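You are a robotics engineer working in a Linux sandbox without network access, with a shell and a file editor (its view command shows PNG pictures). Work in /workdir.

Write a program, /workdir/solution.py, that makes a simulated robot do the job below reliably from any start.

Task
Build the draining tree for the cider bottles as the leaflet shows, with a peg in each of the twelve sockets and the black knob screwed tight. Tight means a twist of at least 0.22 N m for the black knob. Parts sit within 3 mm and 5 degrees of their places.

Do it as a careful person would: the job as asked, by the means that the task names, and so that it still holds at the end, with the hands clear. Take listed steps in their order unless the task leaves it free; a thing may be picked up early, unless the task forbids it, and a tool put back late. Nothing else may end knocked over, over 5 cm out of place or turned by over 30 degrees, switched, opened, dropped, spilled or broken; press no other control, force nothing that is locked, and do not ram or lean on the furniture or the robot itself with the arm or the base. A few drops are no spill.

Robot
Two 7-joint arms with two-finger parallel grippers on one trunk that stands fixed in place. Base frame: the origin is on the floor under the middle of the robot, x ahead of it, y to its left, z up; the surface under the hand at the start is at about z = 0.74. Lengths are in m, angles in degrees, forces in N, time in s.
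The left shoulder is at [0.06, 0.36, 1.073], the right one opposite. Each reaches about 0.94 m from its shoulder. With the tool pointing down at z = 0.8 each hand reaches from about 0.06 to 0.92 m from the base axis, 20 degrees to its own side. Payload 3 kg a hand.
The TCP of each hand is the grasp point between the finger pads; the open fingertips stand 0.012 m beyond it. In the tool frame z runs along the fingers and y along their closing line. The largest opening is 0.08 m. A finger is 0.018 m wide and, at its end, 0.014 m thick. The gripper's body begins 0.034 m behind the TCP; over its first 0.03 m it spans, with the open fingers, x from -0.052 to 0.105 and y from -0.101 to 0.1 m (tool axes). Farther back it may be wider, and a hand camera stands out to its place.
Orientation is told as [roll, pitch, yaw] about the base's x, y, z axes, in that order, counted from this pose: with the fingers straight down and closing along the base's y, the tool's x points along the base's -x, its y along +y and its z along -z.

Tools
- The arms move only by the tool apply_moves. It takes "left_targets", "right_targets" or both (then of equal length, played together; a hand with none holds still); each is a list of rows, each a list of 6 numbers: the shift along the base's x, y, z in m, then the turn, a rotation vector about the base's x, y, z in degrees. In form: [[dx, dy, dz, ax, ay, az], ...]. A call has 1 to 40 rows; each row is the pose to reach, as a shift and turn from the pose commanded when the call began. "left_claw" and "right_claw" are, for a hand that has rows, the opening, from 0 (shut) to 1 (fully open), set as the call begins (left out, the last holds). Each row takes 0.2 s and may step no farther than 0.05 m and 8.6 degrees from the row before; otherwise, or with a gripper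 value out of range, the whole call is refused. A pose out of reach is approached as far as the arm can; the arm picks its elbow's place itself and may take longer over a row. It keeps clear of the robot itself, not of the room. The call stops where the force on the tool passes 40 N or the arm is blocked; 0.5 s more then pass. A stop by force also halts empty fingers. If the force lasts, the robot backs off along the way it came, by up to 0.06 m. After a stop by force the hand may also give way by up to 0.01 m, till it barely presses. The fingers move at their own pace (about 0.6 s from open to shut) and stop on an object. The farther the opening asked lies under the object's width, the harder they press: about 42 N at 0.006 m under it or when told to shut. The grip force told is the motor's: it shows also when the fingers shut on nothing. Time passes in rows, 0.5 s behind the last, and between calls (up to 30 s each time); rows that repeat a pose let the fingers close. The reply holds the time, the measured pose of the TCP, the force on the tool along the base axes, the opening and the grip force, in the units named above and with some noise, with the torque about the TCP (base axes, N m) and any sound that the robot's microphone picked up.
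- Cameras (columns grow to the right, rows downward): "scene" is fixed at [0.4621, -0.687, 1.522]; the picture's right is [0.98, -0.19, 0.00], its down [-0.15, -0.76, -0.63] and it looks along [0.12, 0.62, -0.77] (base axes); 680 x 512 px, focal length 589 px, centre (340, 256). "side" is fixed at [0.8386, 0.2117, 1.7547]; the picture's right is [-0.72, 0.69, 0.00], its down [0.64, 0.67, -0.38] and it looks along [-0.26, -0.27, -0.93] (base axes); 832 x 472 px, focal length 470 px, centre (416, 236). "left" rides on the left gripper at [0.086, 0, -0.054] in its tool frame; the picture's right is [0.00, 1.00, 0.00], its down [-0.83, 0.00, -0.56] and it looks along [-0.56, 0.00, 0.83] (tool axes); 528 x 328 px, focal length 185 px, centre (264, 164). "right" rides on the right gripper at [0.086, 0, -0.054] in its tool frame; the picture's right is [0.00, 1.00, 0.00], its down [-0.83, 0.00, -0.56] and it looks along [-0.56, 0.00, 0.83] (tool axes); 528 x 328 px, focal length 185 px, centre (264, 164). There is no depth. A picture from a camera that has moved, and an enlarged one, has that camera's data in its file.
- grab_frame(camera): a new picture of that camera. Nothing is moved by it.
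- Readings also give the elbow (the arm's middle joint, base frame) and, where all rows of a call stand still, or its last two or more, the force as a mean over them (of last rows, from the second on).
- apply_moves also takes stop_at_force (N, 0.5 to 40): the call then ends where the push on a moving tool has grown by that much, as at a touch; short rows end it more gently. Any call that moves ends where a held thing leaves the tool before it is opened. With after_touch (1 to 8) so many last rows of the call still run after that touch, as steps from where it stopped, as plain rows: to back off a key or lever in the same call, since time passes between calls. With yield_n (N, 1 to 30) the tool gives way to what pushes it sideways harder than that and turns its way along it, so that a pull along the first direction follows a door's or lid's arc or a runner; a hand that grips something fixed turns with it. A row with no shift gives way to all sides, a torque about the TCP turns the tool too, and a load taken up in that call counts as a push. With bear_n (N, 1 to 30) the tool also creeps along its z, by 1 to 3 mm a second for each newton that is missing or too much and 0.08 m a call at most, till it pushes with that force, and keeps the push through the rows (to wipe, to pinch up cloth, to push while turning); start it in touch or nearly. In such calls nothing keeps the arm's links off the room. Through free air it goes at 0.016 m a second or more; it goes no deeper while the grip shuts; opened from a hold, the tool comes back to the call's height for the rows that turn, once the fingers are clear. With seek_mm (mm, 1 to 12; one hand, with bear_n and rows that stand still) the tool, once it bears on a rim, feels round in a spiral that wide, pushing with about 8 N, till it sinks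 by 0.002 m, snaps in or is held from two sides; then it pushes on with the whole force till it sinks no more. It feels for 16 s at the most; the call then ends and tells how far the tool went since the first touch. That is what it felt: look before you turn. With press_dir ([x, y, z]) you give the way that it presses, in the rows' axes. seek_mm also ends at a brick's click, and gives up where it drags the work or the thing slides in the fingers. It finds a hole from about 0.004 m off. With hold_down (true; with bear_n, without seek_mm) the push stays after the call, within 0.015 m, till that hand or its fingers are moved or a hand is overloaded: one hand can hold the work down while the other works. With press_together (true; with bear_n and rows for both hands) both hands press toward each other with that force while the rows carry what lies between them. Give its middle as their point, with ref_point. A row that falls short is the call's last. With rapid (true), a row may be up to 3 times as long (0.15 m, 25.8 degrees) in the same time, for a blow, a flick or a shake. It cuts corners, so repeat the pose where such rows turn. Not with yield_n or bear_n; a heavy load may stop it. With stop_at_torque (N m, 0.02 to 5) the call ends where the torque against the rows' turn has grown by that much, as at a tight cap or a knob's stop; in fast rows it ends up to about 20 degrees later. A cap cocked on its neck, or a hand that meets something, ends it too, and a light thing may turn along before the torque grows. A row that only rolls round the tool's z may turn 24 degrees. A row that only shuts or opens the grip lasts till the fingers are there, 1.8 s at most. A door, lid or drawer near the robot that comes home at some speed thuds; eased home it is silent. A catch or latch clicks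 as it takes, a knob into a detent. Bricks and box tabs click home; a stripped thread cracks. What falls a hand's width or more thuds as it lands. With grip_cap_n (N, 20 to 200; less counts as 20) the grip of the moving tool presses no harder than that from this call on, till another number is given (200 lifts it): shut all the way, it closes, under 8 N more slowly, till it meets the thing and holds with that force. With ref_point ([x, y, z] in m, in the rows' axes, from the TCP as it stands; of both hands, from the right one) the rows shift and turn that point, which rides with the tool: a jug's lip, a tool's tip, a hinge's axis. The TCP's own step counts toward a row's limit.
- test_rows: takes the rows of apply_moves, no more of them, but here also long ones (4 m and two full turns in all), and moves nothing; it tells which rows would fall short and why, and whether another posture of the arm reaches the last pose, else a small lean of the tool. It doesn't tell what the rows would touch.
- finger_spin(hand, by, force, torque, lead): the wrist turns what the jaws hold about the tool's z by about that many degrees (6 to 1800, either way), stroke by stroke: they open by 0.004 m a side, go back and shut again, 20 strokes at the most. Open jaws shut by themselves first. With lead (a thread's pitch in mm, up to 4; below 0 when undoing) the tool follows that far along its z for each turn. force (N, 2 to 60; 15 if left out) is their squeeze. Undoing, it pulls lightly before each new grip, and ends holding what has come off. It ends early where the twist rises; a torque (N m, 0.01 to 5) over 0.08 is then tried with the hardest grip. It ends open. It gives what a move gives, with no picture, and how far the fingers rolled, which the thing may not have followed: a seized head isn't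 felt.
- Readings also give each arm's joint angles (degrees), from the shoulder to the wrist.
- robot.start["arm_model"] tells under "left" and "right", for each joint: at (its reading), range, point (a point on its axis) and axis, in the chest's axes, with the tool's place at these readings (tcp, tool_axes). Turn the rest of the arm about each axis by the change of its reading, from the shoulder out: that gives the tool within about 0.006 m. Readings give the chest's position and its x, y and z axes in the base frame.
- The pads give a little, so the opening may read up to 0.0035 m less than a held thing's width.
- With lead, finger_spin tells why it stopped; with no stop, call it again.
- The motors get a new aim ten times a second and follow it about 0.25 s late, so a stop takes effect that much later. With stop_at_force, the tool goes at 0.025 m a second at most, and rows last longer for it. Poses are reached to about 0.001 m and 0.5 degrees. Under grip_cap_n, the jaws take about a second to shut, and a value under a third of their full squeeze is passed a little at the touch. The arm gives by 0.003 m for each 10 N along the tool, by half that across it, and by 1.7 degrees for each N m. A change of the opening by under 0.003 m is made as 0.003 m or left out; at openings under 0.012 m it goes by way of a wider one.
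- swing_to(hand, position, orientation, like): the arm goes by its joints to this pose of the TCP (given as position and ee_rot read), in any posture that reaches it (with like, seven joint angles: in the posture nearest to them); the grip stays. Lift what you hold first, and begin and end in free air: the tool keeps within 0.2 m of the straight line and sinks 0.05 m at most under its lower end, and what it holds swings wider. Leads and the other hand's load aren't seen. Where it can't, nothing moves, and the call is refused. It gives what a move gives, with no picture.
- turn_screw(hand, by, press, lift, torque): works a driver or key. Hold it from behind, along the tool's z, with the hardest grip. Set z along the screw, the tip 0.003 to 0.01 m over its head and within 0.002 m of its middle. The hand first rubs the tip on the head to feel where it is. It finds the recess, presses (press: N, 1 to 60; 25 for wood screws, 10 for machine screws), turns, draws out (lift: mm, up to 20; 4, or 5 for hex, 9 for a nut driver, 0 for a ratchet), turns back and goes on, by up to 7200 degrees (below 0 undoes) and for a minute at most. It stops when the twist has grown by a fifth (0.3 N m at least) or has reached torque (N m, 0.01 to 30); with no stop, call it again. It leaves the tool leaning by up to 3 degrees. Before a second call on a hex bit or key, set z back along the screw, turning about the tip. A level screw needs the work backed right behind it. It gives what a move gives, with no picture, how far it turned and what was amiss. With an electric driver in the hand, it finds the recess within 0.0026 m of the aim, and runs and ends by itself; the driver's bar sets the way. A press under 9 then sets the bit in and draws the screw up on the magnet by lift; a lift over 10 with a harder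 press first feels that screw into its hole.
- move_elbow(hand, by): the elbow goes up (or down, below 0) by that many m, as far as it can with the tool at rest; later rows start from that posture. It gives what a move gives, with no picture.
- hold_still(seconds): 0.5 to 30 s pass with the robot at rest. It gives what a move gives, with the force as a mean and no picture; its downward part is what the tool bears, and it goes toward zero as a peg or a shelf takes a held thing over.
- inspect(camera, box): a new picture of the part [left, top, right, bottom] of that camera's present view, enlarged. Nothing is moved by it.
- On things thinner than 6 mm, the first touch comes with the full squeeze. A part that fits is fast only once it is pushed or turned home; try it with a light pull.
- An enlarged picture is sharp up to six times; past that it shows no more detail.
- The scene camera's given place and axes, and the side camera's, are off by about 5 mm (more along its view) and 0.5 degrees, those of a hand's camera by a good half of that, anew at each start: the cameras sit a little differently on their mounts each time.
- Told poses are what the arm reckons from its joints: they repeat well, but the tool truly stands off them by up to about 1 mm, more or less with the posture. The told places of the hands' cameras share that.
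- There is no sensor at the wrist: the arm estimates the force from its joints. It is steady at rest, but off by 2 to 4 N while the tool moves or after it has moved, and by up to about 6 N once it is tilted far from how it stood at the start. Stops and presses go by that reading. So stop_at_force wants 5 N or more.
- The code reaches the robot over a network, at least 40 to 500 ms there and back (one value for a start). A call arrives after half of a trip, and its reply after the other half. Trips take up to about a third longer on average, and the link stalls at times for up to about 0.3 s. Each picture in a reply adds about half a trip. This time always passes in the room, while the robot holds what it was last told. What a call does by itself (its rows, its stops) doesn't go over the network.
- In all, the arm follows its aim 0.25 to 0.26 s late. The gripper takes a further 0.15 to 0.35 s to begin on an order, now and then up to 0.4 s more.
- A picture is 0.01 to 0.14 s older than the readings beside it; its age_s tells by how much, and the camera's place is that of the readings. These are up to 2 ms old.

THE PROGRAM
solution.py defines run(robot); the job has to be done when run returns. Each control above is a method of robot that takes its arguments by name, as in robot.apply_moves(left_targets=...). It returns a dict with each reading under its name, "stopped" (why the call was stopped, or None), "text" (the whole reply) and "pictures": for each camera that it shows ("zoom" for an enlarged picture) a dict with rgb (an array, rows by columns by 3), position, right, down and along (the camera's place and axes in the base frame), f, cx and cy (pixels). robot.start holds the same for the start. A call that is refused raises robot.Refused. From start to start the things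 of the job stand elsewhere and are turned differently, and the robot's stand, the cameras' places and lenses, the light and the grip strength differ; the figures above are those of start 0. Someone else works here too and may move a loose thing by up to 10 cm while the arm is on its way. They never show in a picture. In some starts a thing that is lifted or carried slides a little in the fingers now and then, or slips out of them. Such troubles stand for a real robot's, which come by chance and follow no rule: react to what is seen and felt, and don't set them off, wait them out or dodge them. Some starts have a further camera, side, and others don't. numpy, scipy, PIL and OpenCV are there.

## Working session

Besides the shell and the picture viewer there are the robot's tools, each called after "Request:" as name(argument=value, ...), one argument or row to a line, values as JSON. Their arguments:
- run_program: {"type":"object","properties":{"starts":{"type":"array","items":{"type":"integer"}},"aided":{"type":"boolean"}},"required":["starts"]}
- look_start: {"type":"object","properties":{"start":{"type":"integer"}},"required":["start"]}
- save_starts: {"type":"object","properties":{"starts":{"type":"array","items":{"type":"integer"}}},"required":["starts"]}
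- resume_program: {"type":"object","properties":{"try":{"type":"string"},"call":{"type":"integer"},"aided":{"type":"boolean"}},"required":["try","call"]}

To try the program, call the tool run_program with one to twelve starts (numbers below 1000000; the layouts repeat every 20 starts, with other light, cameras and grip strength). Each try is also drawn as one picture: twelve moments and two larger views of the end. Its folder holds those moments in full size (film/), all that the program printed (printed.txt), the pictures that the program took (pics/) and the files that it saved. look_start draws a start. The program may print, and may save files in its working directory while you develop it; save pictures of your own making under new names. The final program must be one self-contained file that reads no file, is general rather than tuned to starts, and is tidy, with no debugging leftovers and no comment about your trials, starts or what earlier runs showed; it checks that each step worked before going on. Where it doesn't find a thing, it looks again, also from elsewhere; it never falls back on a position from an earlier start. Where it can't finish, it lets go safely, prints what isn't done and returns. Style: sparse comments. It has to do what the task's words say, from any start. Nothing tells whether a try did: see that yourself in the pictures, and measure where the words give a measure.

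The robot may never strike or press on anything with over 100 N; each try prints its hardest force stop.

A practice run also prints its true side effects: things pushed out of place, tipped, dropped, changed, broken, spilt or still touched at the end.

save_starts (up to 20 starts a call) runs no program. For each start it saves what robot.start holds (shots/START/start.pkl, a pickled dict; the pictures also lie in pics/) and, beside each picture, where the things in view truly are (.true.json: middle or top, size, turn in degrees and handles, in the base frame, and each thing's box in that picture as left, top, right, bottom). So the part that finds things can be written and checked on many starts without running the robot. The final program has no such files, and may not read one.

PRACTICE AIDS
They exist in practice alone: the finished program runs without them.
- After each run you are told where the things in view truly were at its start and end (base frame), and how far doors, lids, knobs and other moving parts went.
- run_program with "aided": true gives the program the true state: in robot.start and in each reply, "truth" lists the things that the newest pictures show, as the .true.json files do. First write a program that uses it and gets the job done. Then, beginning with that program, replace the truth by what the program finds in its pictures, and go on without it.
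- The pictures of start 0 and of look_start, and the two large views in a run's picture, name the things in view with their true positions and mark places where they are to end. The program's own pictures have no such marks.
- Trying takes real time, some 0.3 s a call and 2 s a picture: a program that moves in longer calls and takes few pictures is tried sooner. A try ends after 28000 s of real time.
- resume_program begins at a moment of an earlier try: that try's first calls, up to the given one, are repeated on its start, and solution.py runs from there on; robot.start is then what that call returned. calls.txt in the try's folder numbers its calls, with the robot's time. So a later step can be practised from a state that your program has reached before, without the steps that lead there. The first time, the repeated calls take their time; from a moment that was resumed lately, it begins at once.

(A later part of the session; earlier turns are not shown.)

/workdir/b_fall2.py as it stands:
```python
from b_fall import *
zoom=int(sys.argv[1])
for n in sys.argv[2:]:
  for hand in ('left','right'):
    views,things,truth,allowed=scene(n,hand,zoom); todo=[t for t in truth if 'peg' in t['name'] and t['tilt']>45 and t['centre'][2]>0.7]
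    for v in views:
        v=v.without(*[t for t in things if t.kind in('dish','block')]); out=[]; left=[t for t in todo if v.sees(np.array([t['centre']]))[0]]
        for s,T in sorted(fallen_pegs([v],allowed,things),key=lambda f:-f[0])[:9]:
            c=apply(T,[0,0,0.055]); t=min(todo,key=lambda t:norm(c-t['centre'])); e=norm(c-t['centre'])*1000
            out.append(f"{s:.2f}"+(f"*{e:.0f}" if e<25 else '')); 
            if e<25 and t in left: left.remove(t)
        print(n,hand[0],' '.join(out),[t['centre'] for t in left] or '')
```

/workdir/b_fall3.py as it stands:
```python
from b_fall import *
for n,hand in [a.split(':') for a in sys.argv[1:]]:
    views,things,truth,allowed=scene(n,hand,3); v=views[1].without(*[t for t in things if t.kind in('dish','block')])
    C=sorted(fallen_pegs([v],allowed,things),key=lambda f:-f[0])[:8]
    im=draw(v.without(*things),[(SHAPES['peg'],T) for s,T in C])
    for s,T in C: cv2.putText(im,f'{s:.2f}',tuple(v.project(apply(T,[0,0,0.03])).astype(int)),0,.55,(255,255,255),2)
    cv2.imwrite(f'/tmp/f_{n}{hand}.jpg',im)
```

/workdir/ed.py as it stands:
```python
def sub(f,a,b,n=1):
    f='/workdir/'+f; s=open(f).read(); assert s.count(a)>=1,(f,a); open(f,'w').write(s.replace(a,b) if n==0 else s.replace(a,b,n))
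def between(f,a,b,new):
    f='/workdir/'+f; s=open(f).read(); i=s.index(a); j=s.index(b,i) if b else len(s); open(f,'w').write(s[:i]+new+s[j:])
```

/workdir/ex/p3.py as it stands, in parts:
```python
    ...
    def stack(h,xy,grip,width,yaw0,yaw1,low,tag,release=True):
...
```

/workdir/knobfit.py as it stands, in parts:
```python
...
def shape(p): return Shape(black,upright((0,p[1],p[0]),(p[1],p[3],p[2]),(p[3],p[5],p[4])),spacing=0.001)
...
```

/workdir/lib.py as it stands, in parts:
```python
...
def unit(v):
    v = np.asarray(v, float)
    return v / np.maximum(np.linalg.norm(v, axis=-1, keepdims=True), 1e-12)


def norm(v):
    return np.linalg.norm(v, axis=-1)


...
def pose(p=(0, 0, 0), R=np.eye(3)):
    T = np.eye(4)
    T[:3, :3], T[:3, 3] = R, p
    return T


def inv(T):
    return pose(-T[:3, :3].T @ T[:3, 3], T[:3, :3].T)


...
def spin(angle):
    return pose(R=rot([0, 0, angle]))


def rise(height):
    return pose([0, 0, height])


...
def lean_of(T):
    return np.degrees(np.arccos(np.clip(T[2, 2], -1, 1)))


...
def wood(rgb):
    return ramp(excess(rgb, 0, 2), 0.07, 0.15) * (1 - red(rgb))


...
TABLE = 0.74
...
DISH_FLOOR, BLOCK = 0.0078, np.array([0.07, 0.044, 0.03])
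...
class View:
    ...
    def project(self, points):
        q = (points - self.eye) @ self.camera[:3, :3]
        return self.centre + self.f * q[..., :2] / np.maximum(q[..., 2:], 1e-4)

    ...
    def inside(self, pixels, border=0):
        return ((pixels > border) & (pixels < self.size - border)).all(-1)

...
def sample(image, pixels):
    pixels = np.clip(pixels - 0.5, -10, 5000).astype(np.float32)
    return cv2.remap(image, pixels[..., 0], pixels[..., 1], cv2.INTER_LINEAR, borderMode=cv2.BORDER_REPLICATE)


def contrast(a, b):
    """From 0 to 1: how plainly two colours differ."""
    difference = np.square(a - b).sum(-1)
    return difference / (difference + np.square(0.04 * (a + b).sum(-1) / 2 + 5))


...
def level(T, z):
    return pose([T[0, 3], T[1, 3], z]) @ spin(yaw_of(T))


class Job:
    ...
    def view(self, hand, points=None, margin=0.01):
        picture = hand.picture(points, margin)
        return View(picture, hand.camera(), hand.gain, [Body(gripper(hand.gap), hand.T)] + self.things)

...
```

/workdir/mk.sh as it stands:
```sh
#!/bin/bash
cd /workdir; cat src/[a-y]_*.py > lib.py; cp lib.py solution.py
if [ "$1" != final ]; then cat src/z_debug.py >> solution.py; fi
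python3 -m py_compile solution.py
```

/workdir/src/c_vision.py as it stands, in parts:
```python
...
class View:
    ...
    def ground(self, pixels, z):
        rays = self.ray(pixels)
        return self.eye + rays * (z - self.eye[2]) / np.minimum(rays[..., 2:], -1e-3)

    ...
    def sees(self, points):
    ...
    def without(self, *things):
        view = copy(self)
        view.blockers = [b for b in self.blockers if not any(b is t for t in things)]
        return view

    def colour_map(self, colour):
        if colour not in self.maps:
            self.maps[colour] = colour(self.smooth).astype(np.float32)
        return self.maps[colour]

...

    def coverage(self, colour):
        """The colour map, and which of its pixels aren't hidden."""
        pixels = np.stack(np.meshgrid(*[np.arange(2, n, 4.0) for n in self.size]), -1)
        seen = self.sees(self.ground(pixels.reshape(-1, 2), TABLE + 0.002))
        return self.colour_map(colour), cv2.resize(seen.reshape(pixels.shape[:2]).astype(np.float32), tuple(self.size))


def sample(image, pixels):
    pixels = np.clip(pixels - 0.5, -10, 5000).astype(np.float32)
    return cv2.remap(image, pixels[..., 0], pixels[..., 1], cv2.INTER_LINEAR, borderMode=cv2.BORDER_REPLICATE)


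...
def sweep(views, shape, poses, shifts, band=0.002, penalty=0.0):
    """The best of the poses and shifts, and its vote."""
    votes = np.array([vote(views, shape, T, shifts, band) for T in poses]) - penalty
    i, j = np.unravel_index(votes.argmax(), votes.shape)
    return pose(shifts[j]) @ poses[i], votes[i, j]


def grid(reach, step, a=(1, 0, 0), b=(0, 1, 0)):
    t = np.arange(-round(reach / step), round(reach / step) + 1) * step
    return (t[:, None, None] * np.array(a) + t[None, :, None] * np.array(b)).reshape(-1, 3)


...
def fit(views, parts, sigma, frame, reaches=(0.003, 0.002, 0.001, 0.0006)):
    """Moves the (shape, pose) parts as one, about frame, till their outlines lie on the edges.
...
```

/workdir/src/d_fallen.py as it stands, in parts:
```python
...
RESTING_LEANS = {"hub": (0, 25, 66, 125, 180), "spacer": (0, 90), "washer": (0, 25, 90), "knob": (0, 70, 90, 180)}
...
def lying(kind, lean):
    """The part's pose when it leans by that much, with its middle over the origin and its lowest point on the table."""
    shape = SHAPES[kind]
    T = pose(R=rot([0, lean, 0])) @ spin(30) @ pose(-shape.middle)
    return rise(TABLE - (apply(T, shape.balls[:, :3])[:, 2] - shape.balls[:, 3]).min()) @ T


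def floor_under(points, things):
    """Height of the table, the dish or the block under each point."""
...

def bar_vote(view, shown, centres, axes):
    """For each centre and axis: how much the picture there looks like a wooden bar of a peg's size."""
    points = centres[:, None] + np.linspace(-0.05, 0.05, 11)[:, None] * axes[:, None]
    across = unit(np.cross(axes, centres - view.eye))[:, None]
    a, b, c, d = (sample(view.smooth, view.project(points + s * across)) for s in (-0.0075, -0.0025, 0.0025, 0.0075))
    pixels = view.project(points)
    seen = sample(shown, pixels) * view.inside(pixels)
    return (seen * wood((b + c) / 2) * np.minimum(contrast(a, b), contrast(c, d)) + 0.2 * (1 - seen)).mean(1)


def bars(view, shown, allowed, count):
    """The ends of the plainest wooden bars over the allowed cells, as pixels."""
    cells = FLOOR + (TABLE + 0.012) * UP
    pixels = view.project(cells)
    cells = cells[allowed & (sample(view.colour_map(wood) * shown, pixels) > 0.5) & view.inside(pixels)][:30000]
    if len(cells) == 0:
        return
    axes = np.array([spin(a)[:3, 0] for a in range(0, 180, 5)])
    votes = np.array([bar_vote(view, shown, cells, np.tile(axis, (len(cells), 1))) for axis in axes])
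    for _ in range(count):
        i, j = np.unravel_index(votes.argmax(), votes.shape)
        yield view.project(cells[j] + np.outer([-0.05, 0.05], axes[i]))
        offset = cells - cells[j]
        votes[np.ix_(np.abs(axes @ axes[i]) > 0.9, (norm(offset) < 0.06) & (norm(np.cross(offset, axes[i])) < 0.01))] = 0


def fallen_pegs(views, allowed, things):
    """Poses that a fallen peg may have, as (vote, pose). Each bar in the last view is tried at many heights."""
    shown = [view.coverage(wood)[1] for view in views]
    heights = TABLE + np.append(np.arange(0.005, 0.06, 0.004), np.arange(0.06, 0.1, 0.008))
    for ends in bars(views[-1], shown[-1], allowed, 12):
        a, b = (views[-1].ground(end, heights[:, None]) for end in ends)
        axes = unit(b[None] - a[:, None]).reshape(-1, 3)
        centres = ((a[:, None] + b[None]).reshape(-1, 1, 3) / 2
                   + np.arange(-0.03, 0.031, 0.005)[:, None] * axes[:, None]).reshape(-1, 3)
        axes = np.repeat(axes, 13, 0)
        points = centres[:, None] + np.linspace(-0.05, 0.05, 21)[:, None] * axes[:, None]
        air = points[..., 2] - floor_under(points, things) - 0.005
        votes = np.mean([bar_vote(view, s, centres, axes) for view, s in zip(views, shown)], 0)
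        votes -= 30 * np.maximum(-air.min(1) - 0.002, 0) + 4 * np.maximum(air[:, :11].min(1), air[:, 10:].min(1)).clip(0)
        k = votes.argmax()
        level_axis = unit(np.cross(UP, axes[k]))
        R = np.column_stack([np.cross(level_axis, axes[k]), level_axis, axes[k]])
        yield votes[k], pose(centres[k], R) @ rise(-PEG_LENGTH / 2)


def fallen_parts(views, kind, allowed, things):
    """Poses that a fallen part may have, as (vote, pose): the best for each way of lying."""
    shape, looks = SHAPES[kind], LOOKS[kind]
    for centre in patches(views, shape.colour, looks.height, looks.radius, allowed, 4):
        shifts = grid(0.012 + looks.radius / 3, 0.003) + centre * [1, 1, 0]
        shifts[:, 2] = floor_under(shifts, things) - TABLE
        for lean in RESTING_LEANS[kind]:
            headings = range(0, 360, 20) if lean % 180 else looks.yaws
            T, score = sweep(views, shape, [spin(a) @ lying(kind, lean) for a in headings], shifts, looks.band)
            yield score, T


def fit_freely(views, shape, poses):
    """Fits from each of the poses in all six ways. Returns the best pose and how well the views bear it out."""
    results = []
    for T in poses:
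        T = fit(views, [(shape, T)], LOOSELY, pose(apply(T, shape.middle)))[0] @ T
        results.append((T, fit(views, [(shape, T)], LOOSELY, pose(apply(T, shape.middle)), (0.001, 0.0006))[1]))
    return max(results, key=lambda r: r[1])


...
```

View /workdir/v1.png

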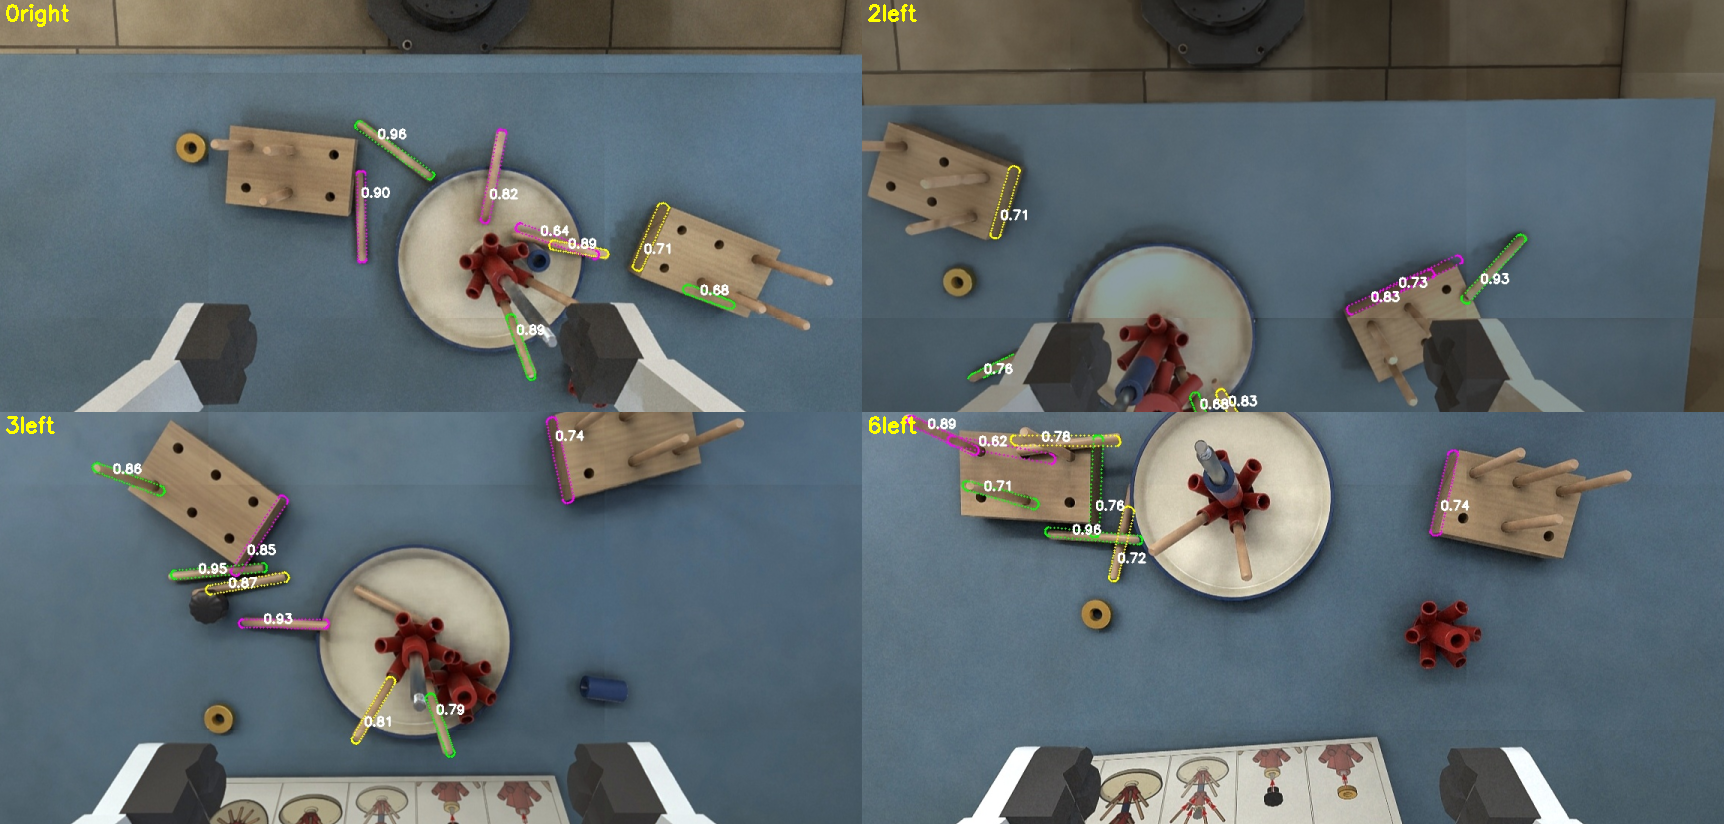

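```bash
cd /workdir && python3 - <<'E'
from ed import *
sub('src/d_fallen.py','''def bar_vote(''','''def open_ground(view, things):
    """Which pixels show the table, the dish or the top of a block, with a margin."""
    pixels = view.lattice()
    points = view.ground(pixels, TABLE + BLOCK[2] + 0.001)
    low = floor_under(points, things) < TABLE + BLOCK[2]
    points[low] = view.ground(pixels[low], TABLE + 0.002)
    seen = view.without(*[t for t in things if t.kind == "dish"]).sees(points.reshape(-1, 3)).reshape(low.shape)
    margin = int(0.003 * view.f / (view.eye[2] - TABLE)) + 1
    return cv2.erode(cv2.resize(seen.astype(np.float32), tuple(view.size)), np.ones((2 * margin + 1,) * 2))


def bar_vote(''')
sub('src/d_fallen.py','[view.coverage(wood)[1] for view in views]','[open_ground(view, things) for view in views]')
sub('src/d_fallen.py','np.append(np.arange(0.005, 0.06, 0.004), np.arange(0.06, 0.1, 0.008))','np.arange(0.005, 0.06, 0.003)')
sub('src/d_fallen.py','+ 0.2 * (1 - seen)','+ 0.25 * (1 - seen)')
between('src/c_vision.py','    def coverage(','\n\ndef sample','''    def lattice(self):
        return np.stack(np.meshgrid(*[np.arange(2, n, 4.0) for n in self.size]), -1)

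    def coverage(self, colour):
        """The colour map, and which of its pixels aren't hidden."""
        points = self.ground(self.lattice(), TABLE + 0.002)
        seen = self.sees(points.reshape(-1, 3)).reshape(points.shape[:2])
        return self.colour_map(colour), cv2.resize(seen.astype(np.float32), tuple(self.size))
''')
sub('b_fall2.py',"v=v.without(*[t for t in things if t.kind in('dish','block')]); out=[]; left=[t for t in todo if v.sees","out=[]; left=[t for t in todo if v.without(*[t for t in things if t.kind in('dish','block')]).sees")
sub('b_fall3.py',".without(*[t for t in things if t.kind in('dish','block')])","")
sub('b_fall.py',"    truth={","""    for b in things:
        if b.kind=='block':
            g=[b]+[t for t in things if t.kind=='peg' and norm((t.T-b.T)[:2,3])<0.06 and lean_of(t.T)<1]; v=min(views,key=lambda v:-v.without(*g).sees(b.points).mean()).without(*g)
            T,_=sweep([v],b.shape,[b.T@spin(a) for a in range(-4,5,2)],grid(0.008,0.0015)); M,s=fit([v],[(b.shape,T)],[0.003,0.003,1e-6,0.2,0.2,5],T); D=level(M@T,TABLE)@inv(b.T)
            if s>0.45:
                for t in g: t.T=D@t.T
    truth={""")
E
./mk.sh; export OMP_NUM_THREADS=1 OPENBLAS_NUM_THREADS=1; (python3 b_fall2.py 2 0 2 3 > /tmp/a.txt 2>&1 &  python3 b_fall2.py 2 4 5 6 7 > /tmp/b.txt 2>&1; wait); cat /tmp/a.txt /tmp/b.txt
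```

```text
Traceback (most recent call last):
  File "/workdir/b_fall2.py", line 5, in <module>
    views,things,truth,allowed=scene(n,hand,zoom); todo=[t for t in truth if 'peg' in t['name'] and t['tilt']>45 and t['centre'][2]>0.7]
                               ~~~~~^^^^^^^^^^^^^
  File "/workdir/b_fall.py", line 21, in scene
    low,high=D[0][0]['bounds']; allowed=((FLOOR[...,:2]>low)&(FLOOR[...,:2]<high)).all(-1)
             ~~~~~~~^^^^^^^^^^
IndexError: invalid index to scalar variable.
Traceback (most recent call last):
  File "/workdir/b_fall2.py", line 5, in <module>
    views,things,truth,allowed=scene(n,hand,zoom); todo=[t for t in truth if 'peg' in t['name'] and t['tilt']>45 and t['centre'][2]>0.7]
                               ~~~~~^^^^^^^^^^^^^
  File "/workdir/b_fall.py", line 21, in scene
    low,high=D[0][0]['bounds']; allowed=((FLOOR[...,:2]>low)&(FLOOR[...,:2]<high)).all(-1)
             ~~~~~~~^^^^^^^^^^
IndexError: invalid index to scalar variable.
```

```bash
cd /workdir && sed -i 's/D=level(M@T,TABLE)@inv(b.T)/E=level(M@T,TABLE)@inv(b.T)/; s/t.T=D@t.T/t.T=E@t.T/' b_fall.py; export OMP_NUM_THREADS=1 OPENBLAS_NUM_THREADS=1; (python3 b_fall2.py 2 0 2 3 > /tmp/a.txt 2>&1 &  python3 b_fall2.py 2 4 5 6 7 > /tmp/b.txt 2>&1; wait); cat /tmp/a.txt /tmp/b.txt
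```

```text
0 l 0.95*6 0.81*8 0.80*4 0.76 0.72*3 0.64 0.61 0.60 0.54 
0 l 0.95*2 0.94*5 0.79*4 0.77*8 0.72 0.68 0.60 0.56 0.48 
0 r 0.95*1 0.91*2 0.88 0.87*22 0.87 0.83 0.62 0.48 0.47 [[0.582, 0.061, 0.763]]
0 r 0.95*2 0.89*1 0.87 0.82*20 0.81*4 0.62*7 0.60 0.57 0.49 
2 l 0.91*9 0.83*2 0.68*2 0.55 0.43 0.40 0.40 0.38 0.37 
2 l 0.88*3 0.79*1 0.60 0.57 0.56 0.52 0.51 0.44 0.40 [[0.723, -0.203, 0.745]]
2 r 0.97*3 0.86 0.84 0.70 0.63 0.59 0.56 0.53 0.46 [[0.605, 0.388, 0.761], [0.781, 0.074, 0.762]]
2 r 0.98*3 0.89*6 0.82 0.59 0.53 0.46 0.45 0.44 0.42 
3 l 0.96*3 0.91 0.87 0.86*3 0.75*22 0.69 0.63 0.60 0.60*23 [[0.525, 0.111, 0.753]]
3 l 0.92*4 0.88*4 0.87 0.84 0.66*10 0.66 0.65 0.54*22 0.54*8 
3 r 0.94*4 0.92*3 0.85 0.79*4 0.77 0.56 0.55*8 0.54 0.54 
3 r 0.97*2 0.94*3 0.84*2 0.83 0.72 0.71*20 0.64 0.63 0.56 
4 l 0.97*5 0.95*3 0.95*4 0.94*3 0.52 0.44 0.44 0.43 0.42 
4 l 0.96*2 0.94*4 0.94*2 0.89 0.65 0.46 0.42 0.41 0.41 [[0.682, -0.224, 0.745]]
4 r 0.97*4 0.95*3 0.94*6 0.75 0.57 0.47*15 0.45 0.43 0.43 
4 r 0.96*2 0.95*2 0.95*1 0.40 0.39 0.39 0.39 0.38 0.36 
5 l 0.97*1 0.74 0.73 0.73*4 0.62*22 0.60 0.54 0.47 0.39 [[0.423, 0.045, 0.762]]
5 l 0.96*1 0.69*3 0.62 0.56*9 0.55 0.48 0.48 0.43 0.42*7 
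5 r 0.75*4 0.75*3 0.71*7 0.54*20 0.49*5 0.43 0.42*12 0.41*19 0.40 
5 r 0.79*5 0.67*4 0.64*7 0.57*12 0.52 0.51 0.49*6 0.42 0.37 
6 l 0.95*4 0.93 0.91 0.84 0.68 0.64 0.63 0.63*4 0.61 [[0.436, -0.049, 0.745]]
6 l 0.96*4 0.87 0.66*22 0.63 0.62*2 0.61 0.60 0.46 0.45 
6 r 0.98*7 0.86*4 0.80 0.73*7 0.72 0.70 0.59 0.58 0.58*19 
6 r 0.97*6 0.91*4 0.78*9 0.70*22 0.68*22 0.55 0.52 0.51 0.51 
7 l 0.92*6 0.87 0.79*7 0.70*10 0.64*5 0.62 0.59*7 0.51*22 0.47 
7 l 0.94*2 0.80*8 0.63*10 0.61 0.61*15 0.60 0.55 0.50*14 0.47*24 
7 r 0.84 0.80*24 0.76 0.74*5 0.69*10 0.64 0.61 0.52 0.51 [[0.566, 0.013, 0.761]]
7 r 0.79*25 0.78*2 0.77*14 0.59 0.52*17 0.51 0.50*23 0.49 0.45 
```

```bash
cd /workdir && sed -i 's/views\[1\]/views[0]/; s/\[:8\]/[:6]/' b_fall3.py; python3 b_fall3.py 0:right 2:right 3:left 6:left 7:right 5:left; python3 - <<'E'
import cv2,numpy as np
N='0right 2right 3left 6left 7right 5left'.split()
ims=[cv2.resize(cv2.imread(f'/tmp/f_{n}.jpg')[130:680,200:1350],None,fx=.7,fy=.7,interpolation=cv2.INTER_AREA) for n in N]
cv2.imwrite('/workdir/v1.png',np.vstack([np.hstack(ims[i:i+2]) for i in range(0,len(ims),2)]))
E
```

```text
(no output)
```

View /workdir/v1.png

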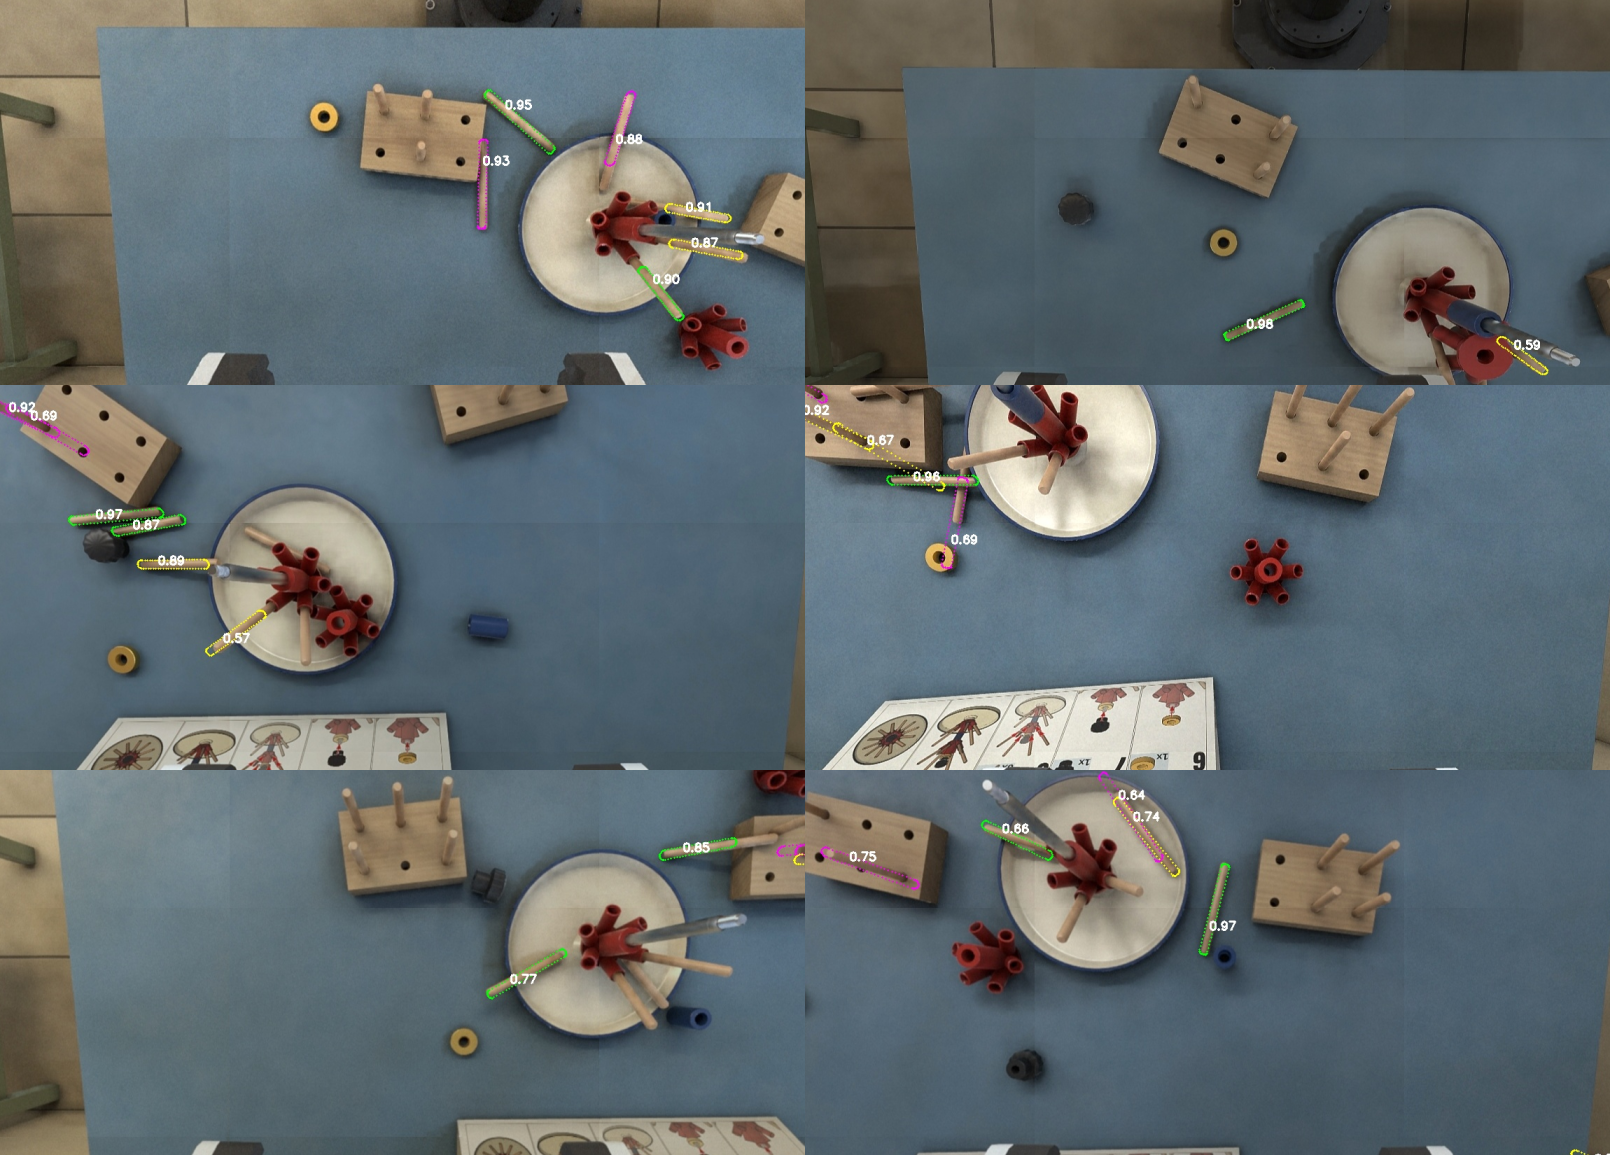

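```bash
cd /workdir && python3 - <<'E'
from ed import *
between('src/d_fallen.py','def bar_vote(','def bars(','''def bar_vote(view, shown, centres, axes):
    """For each centre and axis: how much the picture there looks like a wooden bar of a peg's size."""
    points = centres[:, None] + np.arange(-0.07, 0.071, 0.01)[:, None] * axes[:, None]
    across = unit(np.cross(axes, centres - view.eye))[:, None]
    a, b, c, d = (sample(view.smooth, view.project(points + s * across)) for s in (-0.0075, -0.0025, 0.0025, 0.0075))
    pixels = view.project(points)
    seen = sample(shown, pixels) * view.inside(pixels)
    bar = seen * wood((b + c) / 2) * np.minimum(contrast(a, b), contrast(c, d)) + 0.25 * (1 - seen)
    return bar @ np.pad(np.ones(11), 2, constant_values=-0.7) / 11


''')
sub('src/d_fallen.py','int(0.003 * view.f','int(0.0055 * view.f')
E
./mk.sh; export OMP_NUM_THREADS=1 OPENBLAS_NUM_THREADS=1; (python3 b_fall2.py 2 0 2 3 4 5 6 7 > /tmp/a.txt 2>&1 &  python3 b_fall.py 3 parts 0 2 3 4 5 6 7 > /tmp/b.txt 2>&1; wait); cut -c1-110 /tmp/a.txt; cat /tmp/b.txt
```

```text
0 l 0.95*6 0.76*8 0.71*7 0.62*23 0.60 0.51 0.51 0.48 0.41 
0 l 0.94*5 0.85*2 0.78*5 0.73*7 0.68 0.68 0.46 0.44 0.43 
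0 r 0.95*1 0.88 0.85*2 0.82*22 0.73 0.69 0.45*13 0.43 0.41 [[0.582, 0.061, 0.763]]
0 r 0.95*2 0.85*1 0.79*20 0.78*4 0.72 0.48 0.42 0.39*24 0.37 
2 l 0.89*5 0.82*4 0.66*2 0.41 0.40 0.35 0.34 0.33 0.33 
2 l 0.85*2 0.79*1 0.53 0.50 0.50 0.41 0.41 0.40 0.39 [[0.723, -0.203, 0.745]]
2 r 0.97*3 0.80 0.76 0.64 0.57 0.52 0.47 0.45 0.42 [[0.605, 0.388, 0.761], [0.781, 0.074, 0.762]]
2 r 0.98*3 0.88*9 0.77 0.49 0.48 0.46 0.43 0.43 0.39 
3 l 0.91*10 0.87 0.82 0.80*8 0.68*18 0.66 0.56 0.49 0.44 [[0.525, 0.111, 0.753]]
3 l 0.92*2 0.86*2 0.81 0.81*4 0.63*6 0.54*22 0.52 0.48 0.48 
3 r 0.93*3 0.84*3 0.79*4 0.70 0.55 0.51 0.51 0.49*12 0.49 
3 r 0.94*3 0.92*2 0.84*2 0.66 0.63*20 0.52*8 0.49*7 0.45*13 0.42 
4 l 0.97*5 0.95*3 0.95*4 0.94*3 0.44 0.43 0.40 0.40 0.39 
4 l 0.96*2 0.94*4 0.90*2 0.84 0.44 0.42 0.39 0.38 0.37 [[0.682, -0.224, 0.745]]
4 r 0.97*4 0.95*3 0.94*6 0.71 0.45*8 0.41 0.39 0.39 0.36 
4 r 0.96*2 0.95*2 0.95*1 0.39 0.38 0.36 0.34 0.34 0.31 
5 l 0.97*1 0.73*4 0.69 0.62*22 0.46 0.39 0.37 0.37*17 0.34 
5 l 0.93*3 0.65*3 0.59*7 0.49 0.48 0.42 0.42*18 0.35 0.34 
5 r 0.71*4 0.67*4 0.59 0.46 0.42 0.42*11 0.41 0.39*18 0.37 
5 r 0.75*5 0.60*4 0.59*7 0.46*6 0.42 0.41 0.36*16 0.34 0.32 
6 l 0.95*4 0.87 0.85 0.63 0.63 0.61 0.60 0.56 0.55 [[0.348, -0.093, 0.775], [0.436, -0.049, 0.745]]
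6 l 0.93*1 0.80 0.66*12 0.57 0.50 0.48*12 0.46*5 0.45 0.44 
6 r 0.98*7 0.86*4 0.82 0.67 0.64*3 0.57 0.54*8 0.54 0.50 
6 r 0.96*6 0.84*4 0.62*2 0.53 0.49 0.47*14 0.44 0.44 0.42*24 
7 l 0.88*6 0.80 0.74*6 0.61 0.60*5 0.58*5 0.50*22 0.45*14 0.45*10 [[0.57, -0.125, 0.765]]
7 l 0.88*2 0.79*9 0.61*15 0.59 0.57*10 0.47*24 0.46*12 0.44 0.42*8 
7 r 0.79 0.72*5 0.71*14 0.62 0.48 0.46 0.43 0.42*11 0.40*15 [[0.566, 0.013, 0.761], [0.421, 0.099, 0.762]]
7 r 0.72*4 0.71*2 0.69*8 0.60 0.52*17 0.49 0.46*23 0.43*17 0.40 
0 left 2.4s hu 0.25 ? L61 z36 | sp 0.48 ? L1 z30 | wa 0.13 ? L1 z5 | kn 0.21 ? L91 z18  
0 right 1.9s hu 0.33 ? L25 z41 | sp 0.61 ? L91 z20 | wa 0.29 ? L1 z4 | kn 0.16 ? L68 z18  
2 left 2.2s hu 0.26 ? L174 z40 | sp 0.39 ? L91 z24 | wa 0.15 ? L90 z17 | kn 0.16 ? L2 z17  
2 right 1.8s hu 0.26 ? L3 z41 | sp 0.44 ? L4 z31 | wa 0.17 ? L1 z5 | kn 0.18 ? L178 z17  
3 left 1.8s hu 0.40 ? L69 z44 | sp 0.53 ? L2 z31 | wa 0.14 ? L25 z13 | kn 0.27 ? L67 z18  
3 right 2.1s hu 0.45 ? L176 z40 | sp 0.20 ? L89 z13 | wa 0.38 ? L1 z6 | kn 0.40 ? L73 z19  
4 left 1.7s hu 0.27 ? L126 z30 | sp 0.42 ? L92 z21 | wa 0.18 ? L91 z17 | kn 0.42 ? L91 z26  
4 right 1.6s hu 0.31 ? L123 z30 | sp 0.39 ? L5 z30 | wa 0.30 ? L1 z5 | kn 0.49 ? L1 z17  
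5 left 2.0s hu 0.19 ? L26 z42 | sp 0.45 ? L1 z22 | wa 0.12 ? L26 z12 | kn 0.19 ? L67 z17  
5 right 1.6s hu 0.24 ? L179 z33 | sp 0.22 ? L2 z22 | wa 0.17 ? L1 z5 | kn 0.19 ? L74 z16  
6 left 1.5s hu 0.25 ? L177 z33 | sp 0.37 ? L93 z21 | wa 0.25 ? L22 z11 | kn 0.49 ? L178 z17  
6 right 1.6s hu 0.19 ? L3 z34 | sp 0.28 ? L3 z39 | wa 0.17 ? L91 z16 | kn 0.24 ? L3 z17  
7 left 1.5s hu 0.19 ? L123 z32 | sp 0.41 ? L6 z24 | wa 0.14 ? L1 z5 | kn 0.28 ? L178 z18  
7 right 1.5s hu 0.21 ? L121 z30 | sp 0.59 e[-2 -1 1] L5 | wa 0.13 ? L24 z12 | kn 0.36 ? L91 z19  
```

```bash
cd /workdir && python3 - <<'E'
from ed import *
between('src/d_fallen.py','        shifts = grid(0.012 + looks','def fit_freely','''        shifts = grid(0.012 + looks.radius / 3, 0.003)
        shifts[:, 2] = floor_under(centre + shifts, things) - TABLE
        for lean in RESTING_LEANS[kind]:
            headings = range(0, 360, 20) if lean % 180 else looks.yaws
            poses = [pose(centre) @ spin(a) @ lying(kind, lean) for a in headings]
            T, score = sweep(views, shape, poses, shifts, looks.band)
            yield score, T


''')
sub('src/d_fallen.py','rise(TABLE - (apply','rise(-(apply')
sub('src/d_fallen.py','with its middle over the origin and its lowest point on the table','with its middle over the origin and its lowest point at zero')
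E
./mk.sh; export OMP_NUM_THREADS=1 OPENBLAS_NUM_THREADS=1; (python3 b_fall.py 3 parts 0 2 3 > /tmp/a.txt 2>&1 &  python3 b_fall.py 3 parts 4 5 6 7 > /tmp/b.txt 2>&1; wait); cat /tmp/a.txt /tmp/b.txt
```

```text
0 left 3.3s hu 0.66 e[ 2 -2 -1] L1 | sp 0.72 e[ 1 -2 0] L1 | wa 0.78 ? L3 z7 | kn 0.92 ? L178 z15  
0 right 3.4s hu 0.78 e[ 0 2 -3] L0 | sp 0.86 e[-1 0 0] L2 | wa 0.70 ? L1 z4 | kn 0.79 ? L178 z17  
2 left 4.1s hu 0.37 ? L179 z41 | sp 0.61 ? L90 z22 | wa 0.82 ? L3 z6 | kn 0.87 ? L1 z18  
2 right 4.2s hu 0.34 ? L130 z39 | sp 0.39 ? L91 z21 | wa 0.91 ? L3 z4 | kn 0.72 ? L3 z15  
3 left 3.8s hu 0.58 e[ 1 0 -2] L1 | sp 0.77 e[1 2 0] L-1 | wa 0.83 ? L4 z4 | kn 0.75 ? L1 z16  
3 right 4.5s hu 0.64 e[0 2 0] L0 | sp 0.68 e[1 1 2] L-1 | wa 0.72 ? L25 z9 | kn 0.75 ? L4 z16  
4 left 3.5s hu 0.68 e[-1 2 -2] L0 | sp 0.71 e[ 0 1 -1] L0 | wa 0.76 ? L15 z21 | kn 0.84 ? L1 z23  
4 right 3.7s hu 0.75 e[ 0 0 -1] L0 | sp 0.68 e[-1 0 0] L1 | wa 0.96 ? L36 z21 | kn 0.85 ? L5 z23  
5 left 3.2s hu 0.65 e[ 0 -1 0] L1 | sp 0.82 e[ 0 -1 1] L1 | wa 0.83 ? L2 z7 | kn 0.85 ? L177 z19  
5 right 4.0s hu 0.79 e[0 0 0] L1 | sp 0.81 e[1 0 1] L3 | wa 0.95 ? L3 z4 | kn 0.89 ? L177 z18  
6 left 4.0s hu 0.71 e[ 0 1 -2] L0 | sp 0.35 ? L3 z22 | wa 0.76 ? L2 z5 | kn 0.77 ? L1 z16  
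6 right 3.6s hu 0.82 e[ 1 2 -4] L0 | sp 0.56 ? L3 z29 | wa 0.91 ? L5 z3 | kn 0.78 ? L1 z18  
7 left 3.7s hu 0.71 e[-1 -1 -1] L0 | sp 0.81 e[ 0 -1 1] L1 | wa 0.86 ? L2 z7 | kn 0.56 ? L176 z15  
7 right 3.0s hu 0.67 e[ 0 2 -2] L2 | sp 0.80 e[ 1 1 -1] L2 | wa 0.85 ? L2 z6 | kn 0.79 ? L91 z19  
```

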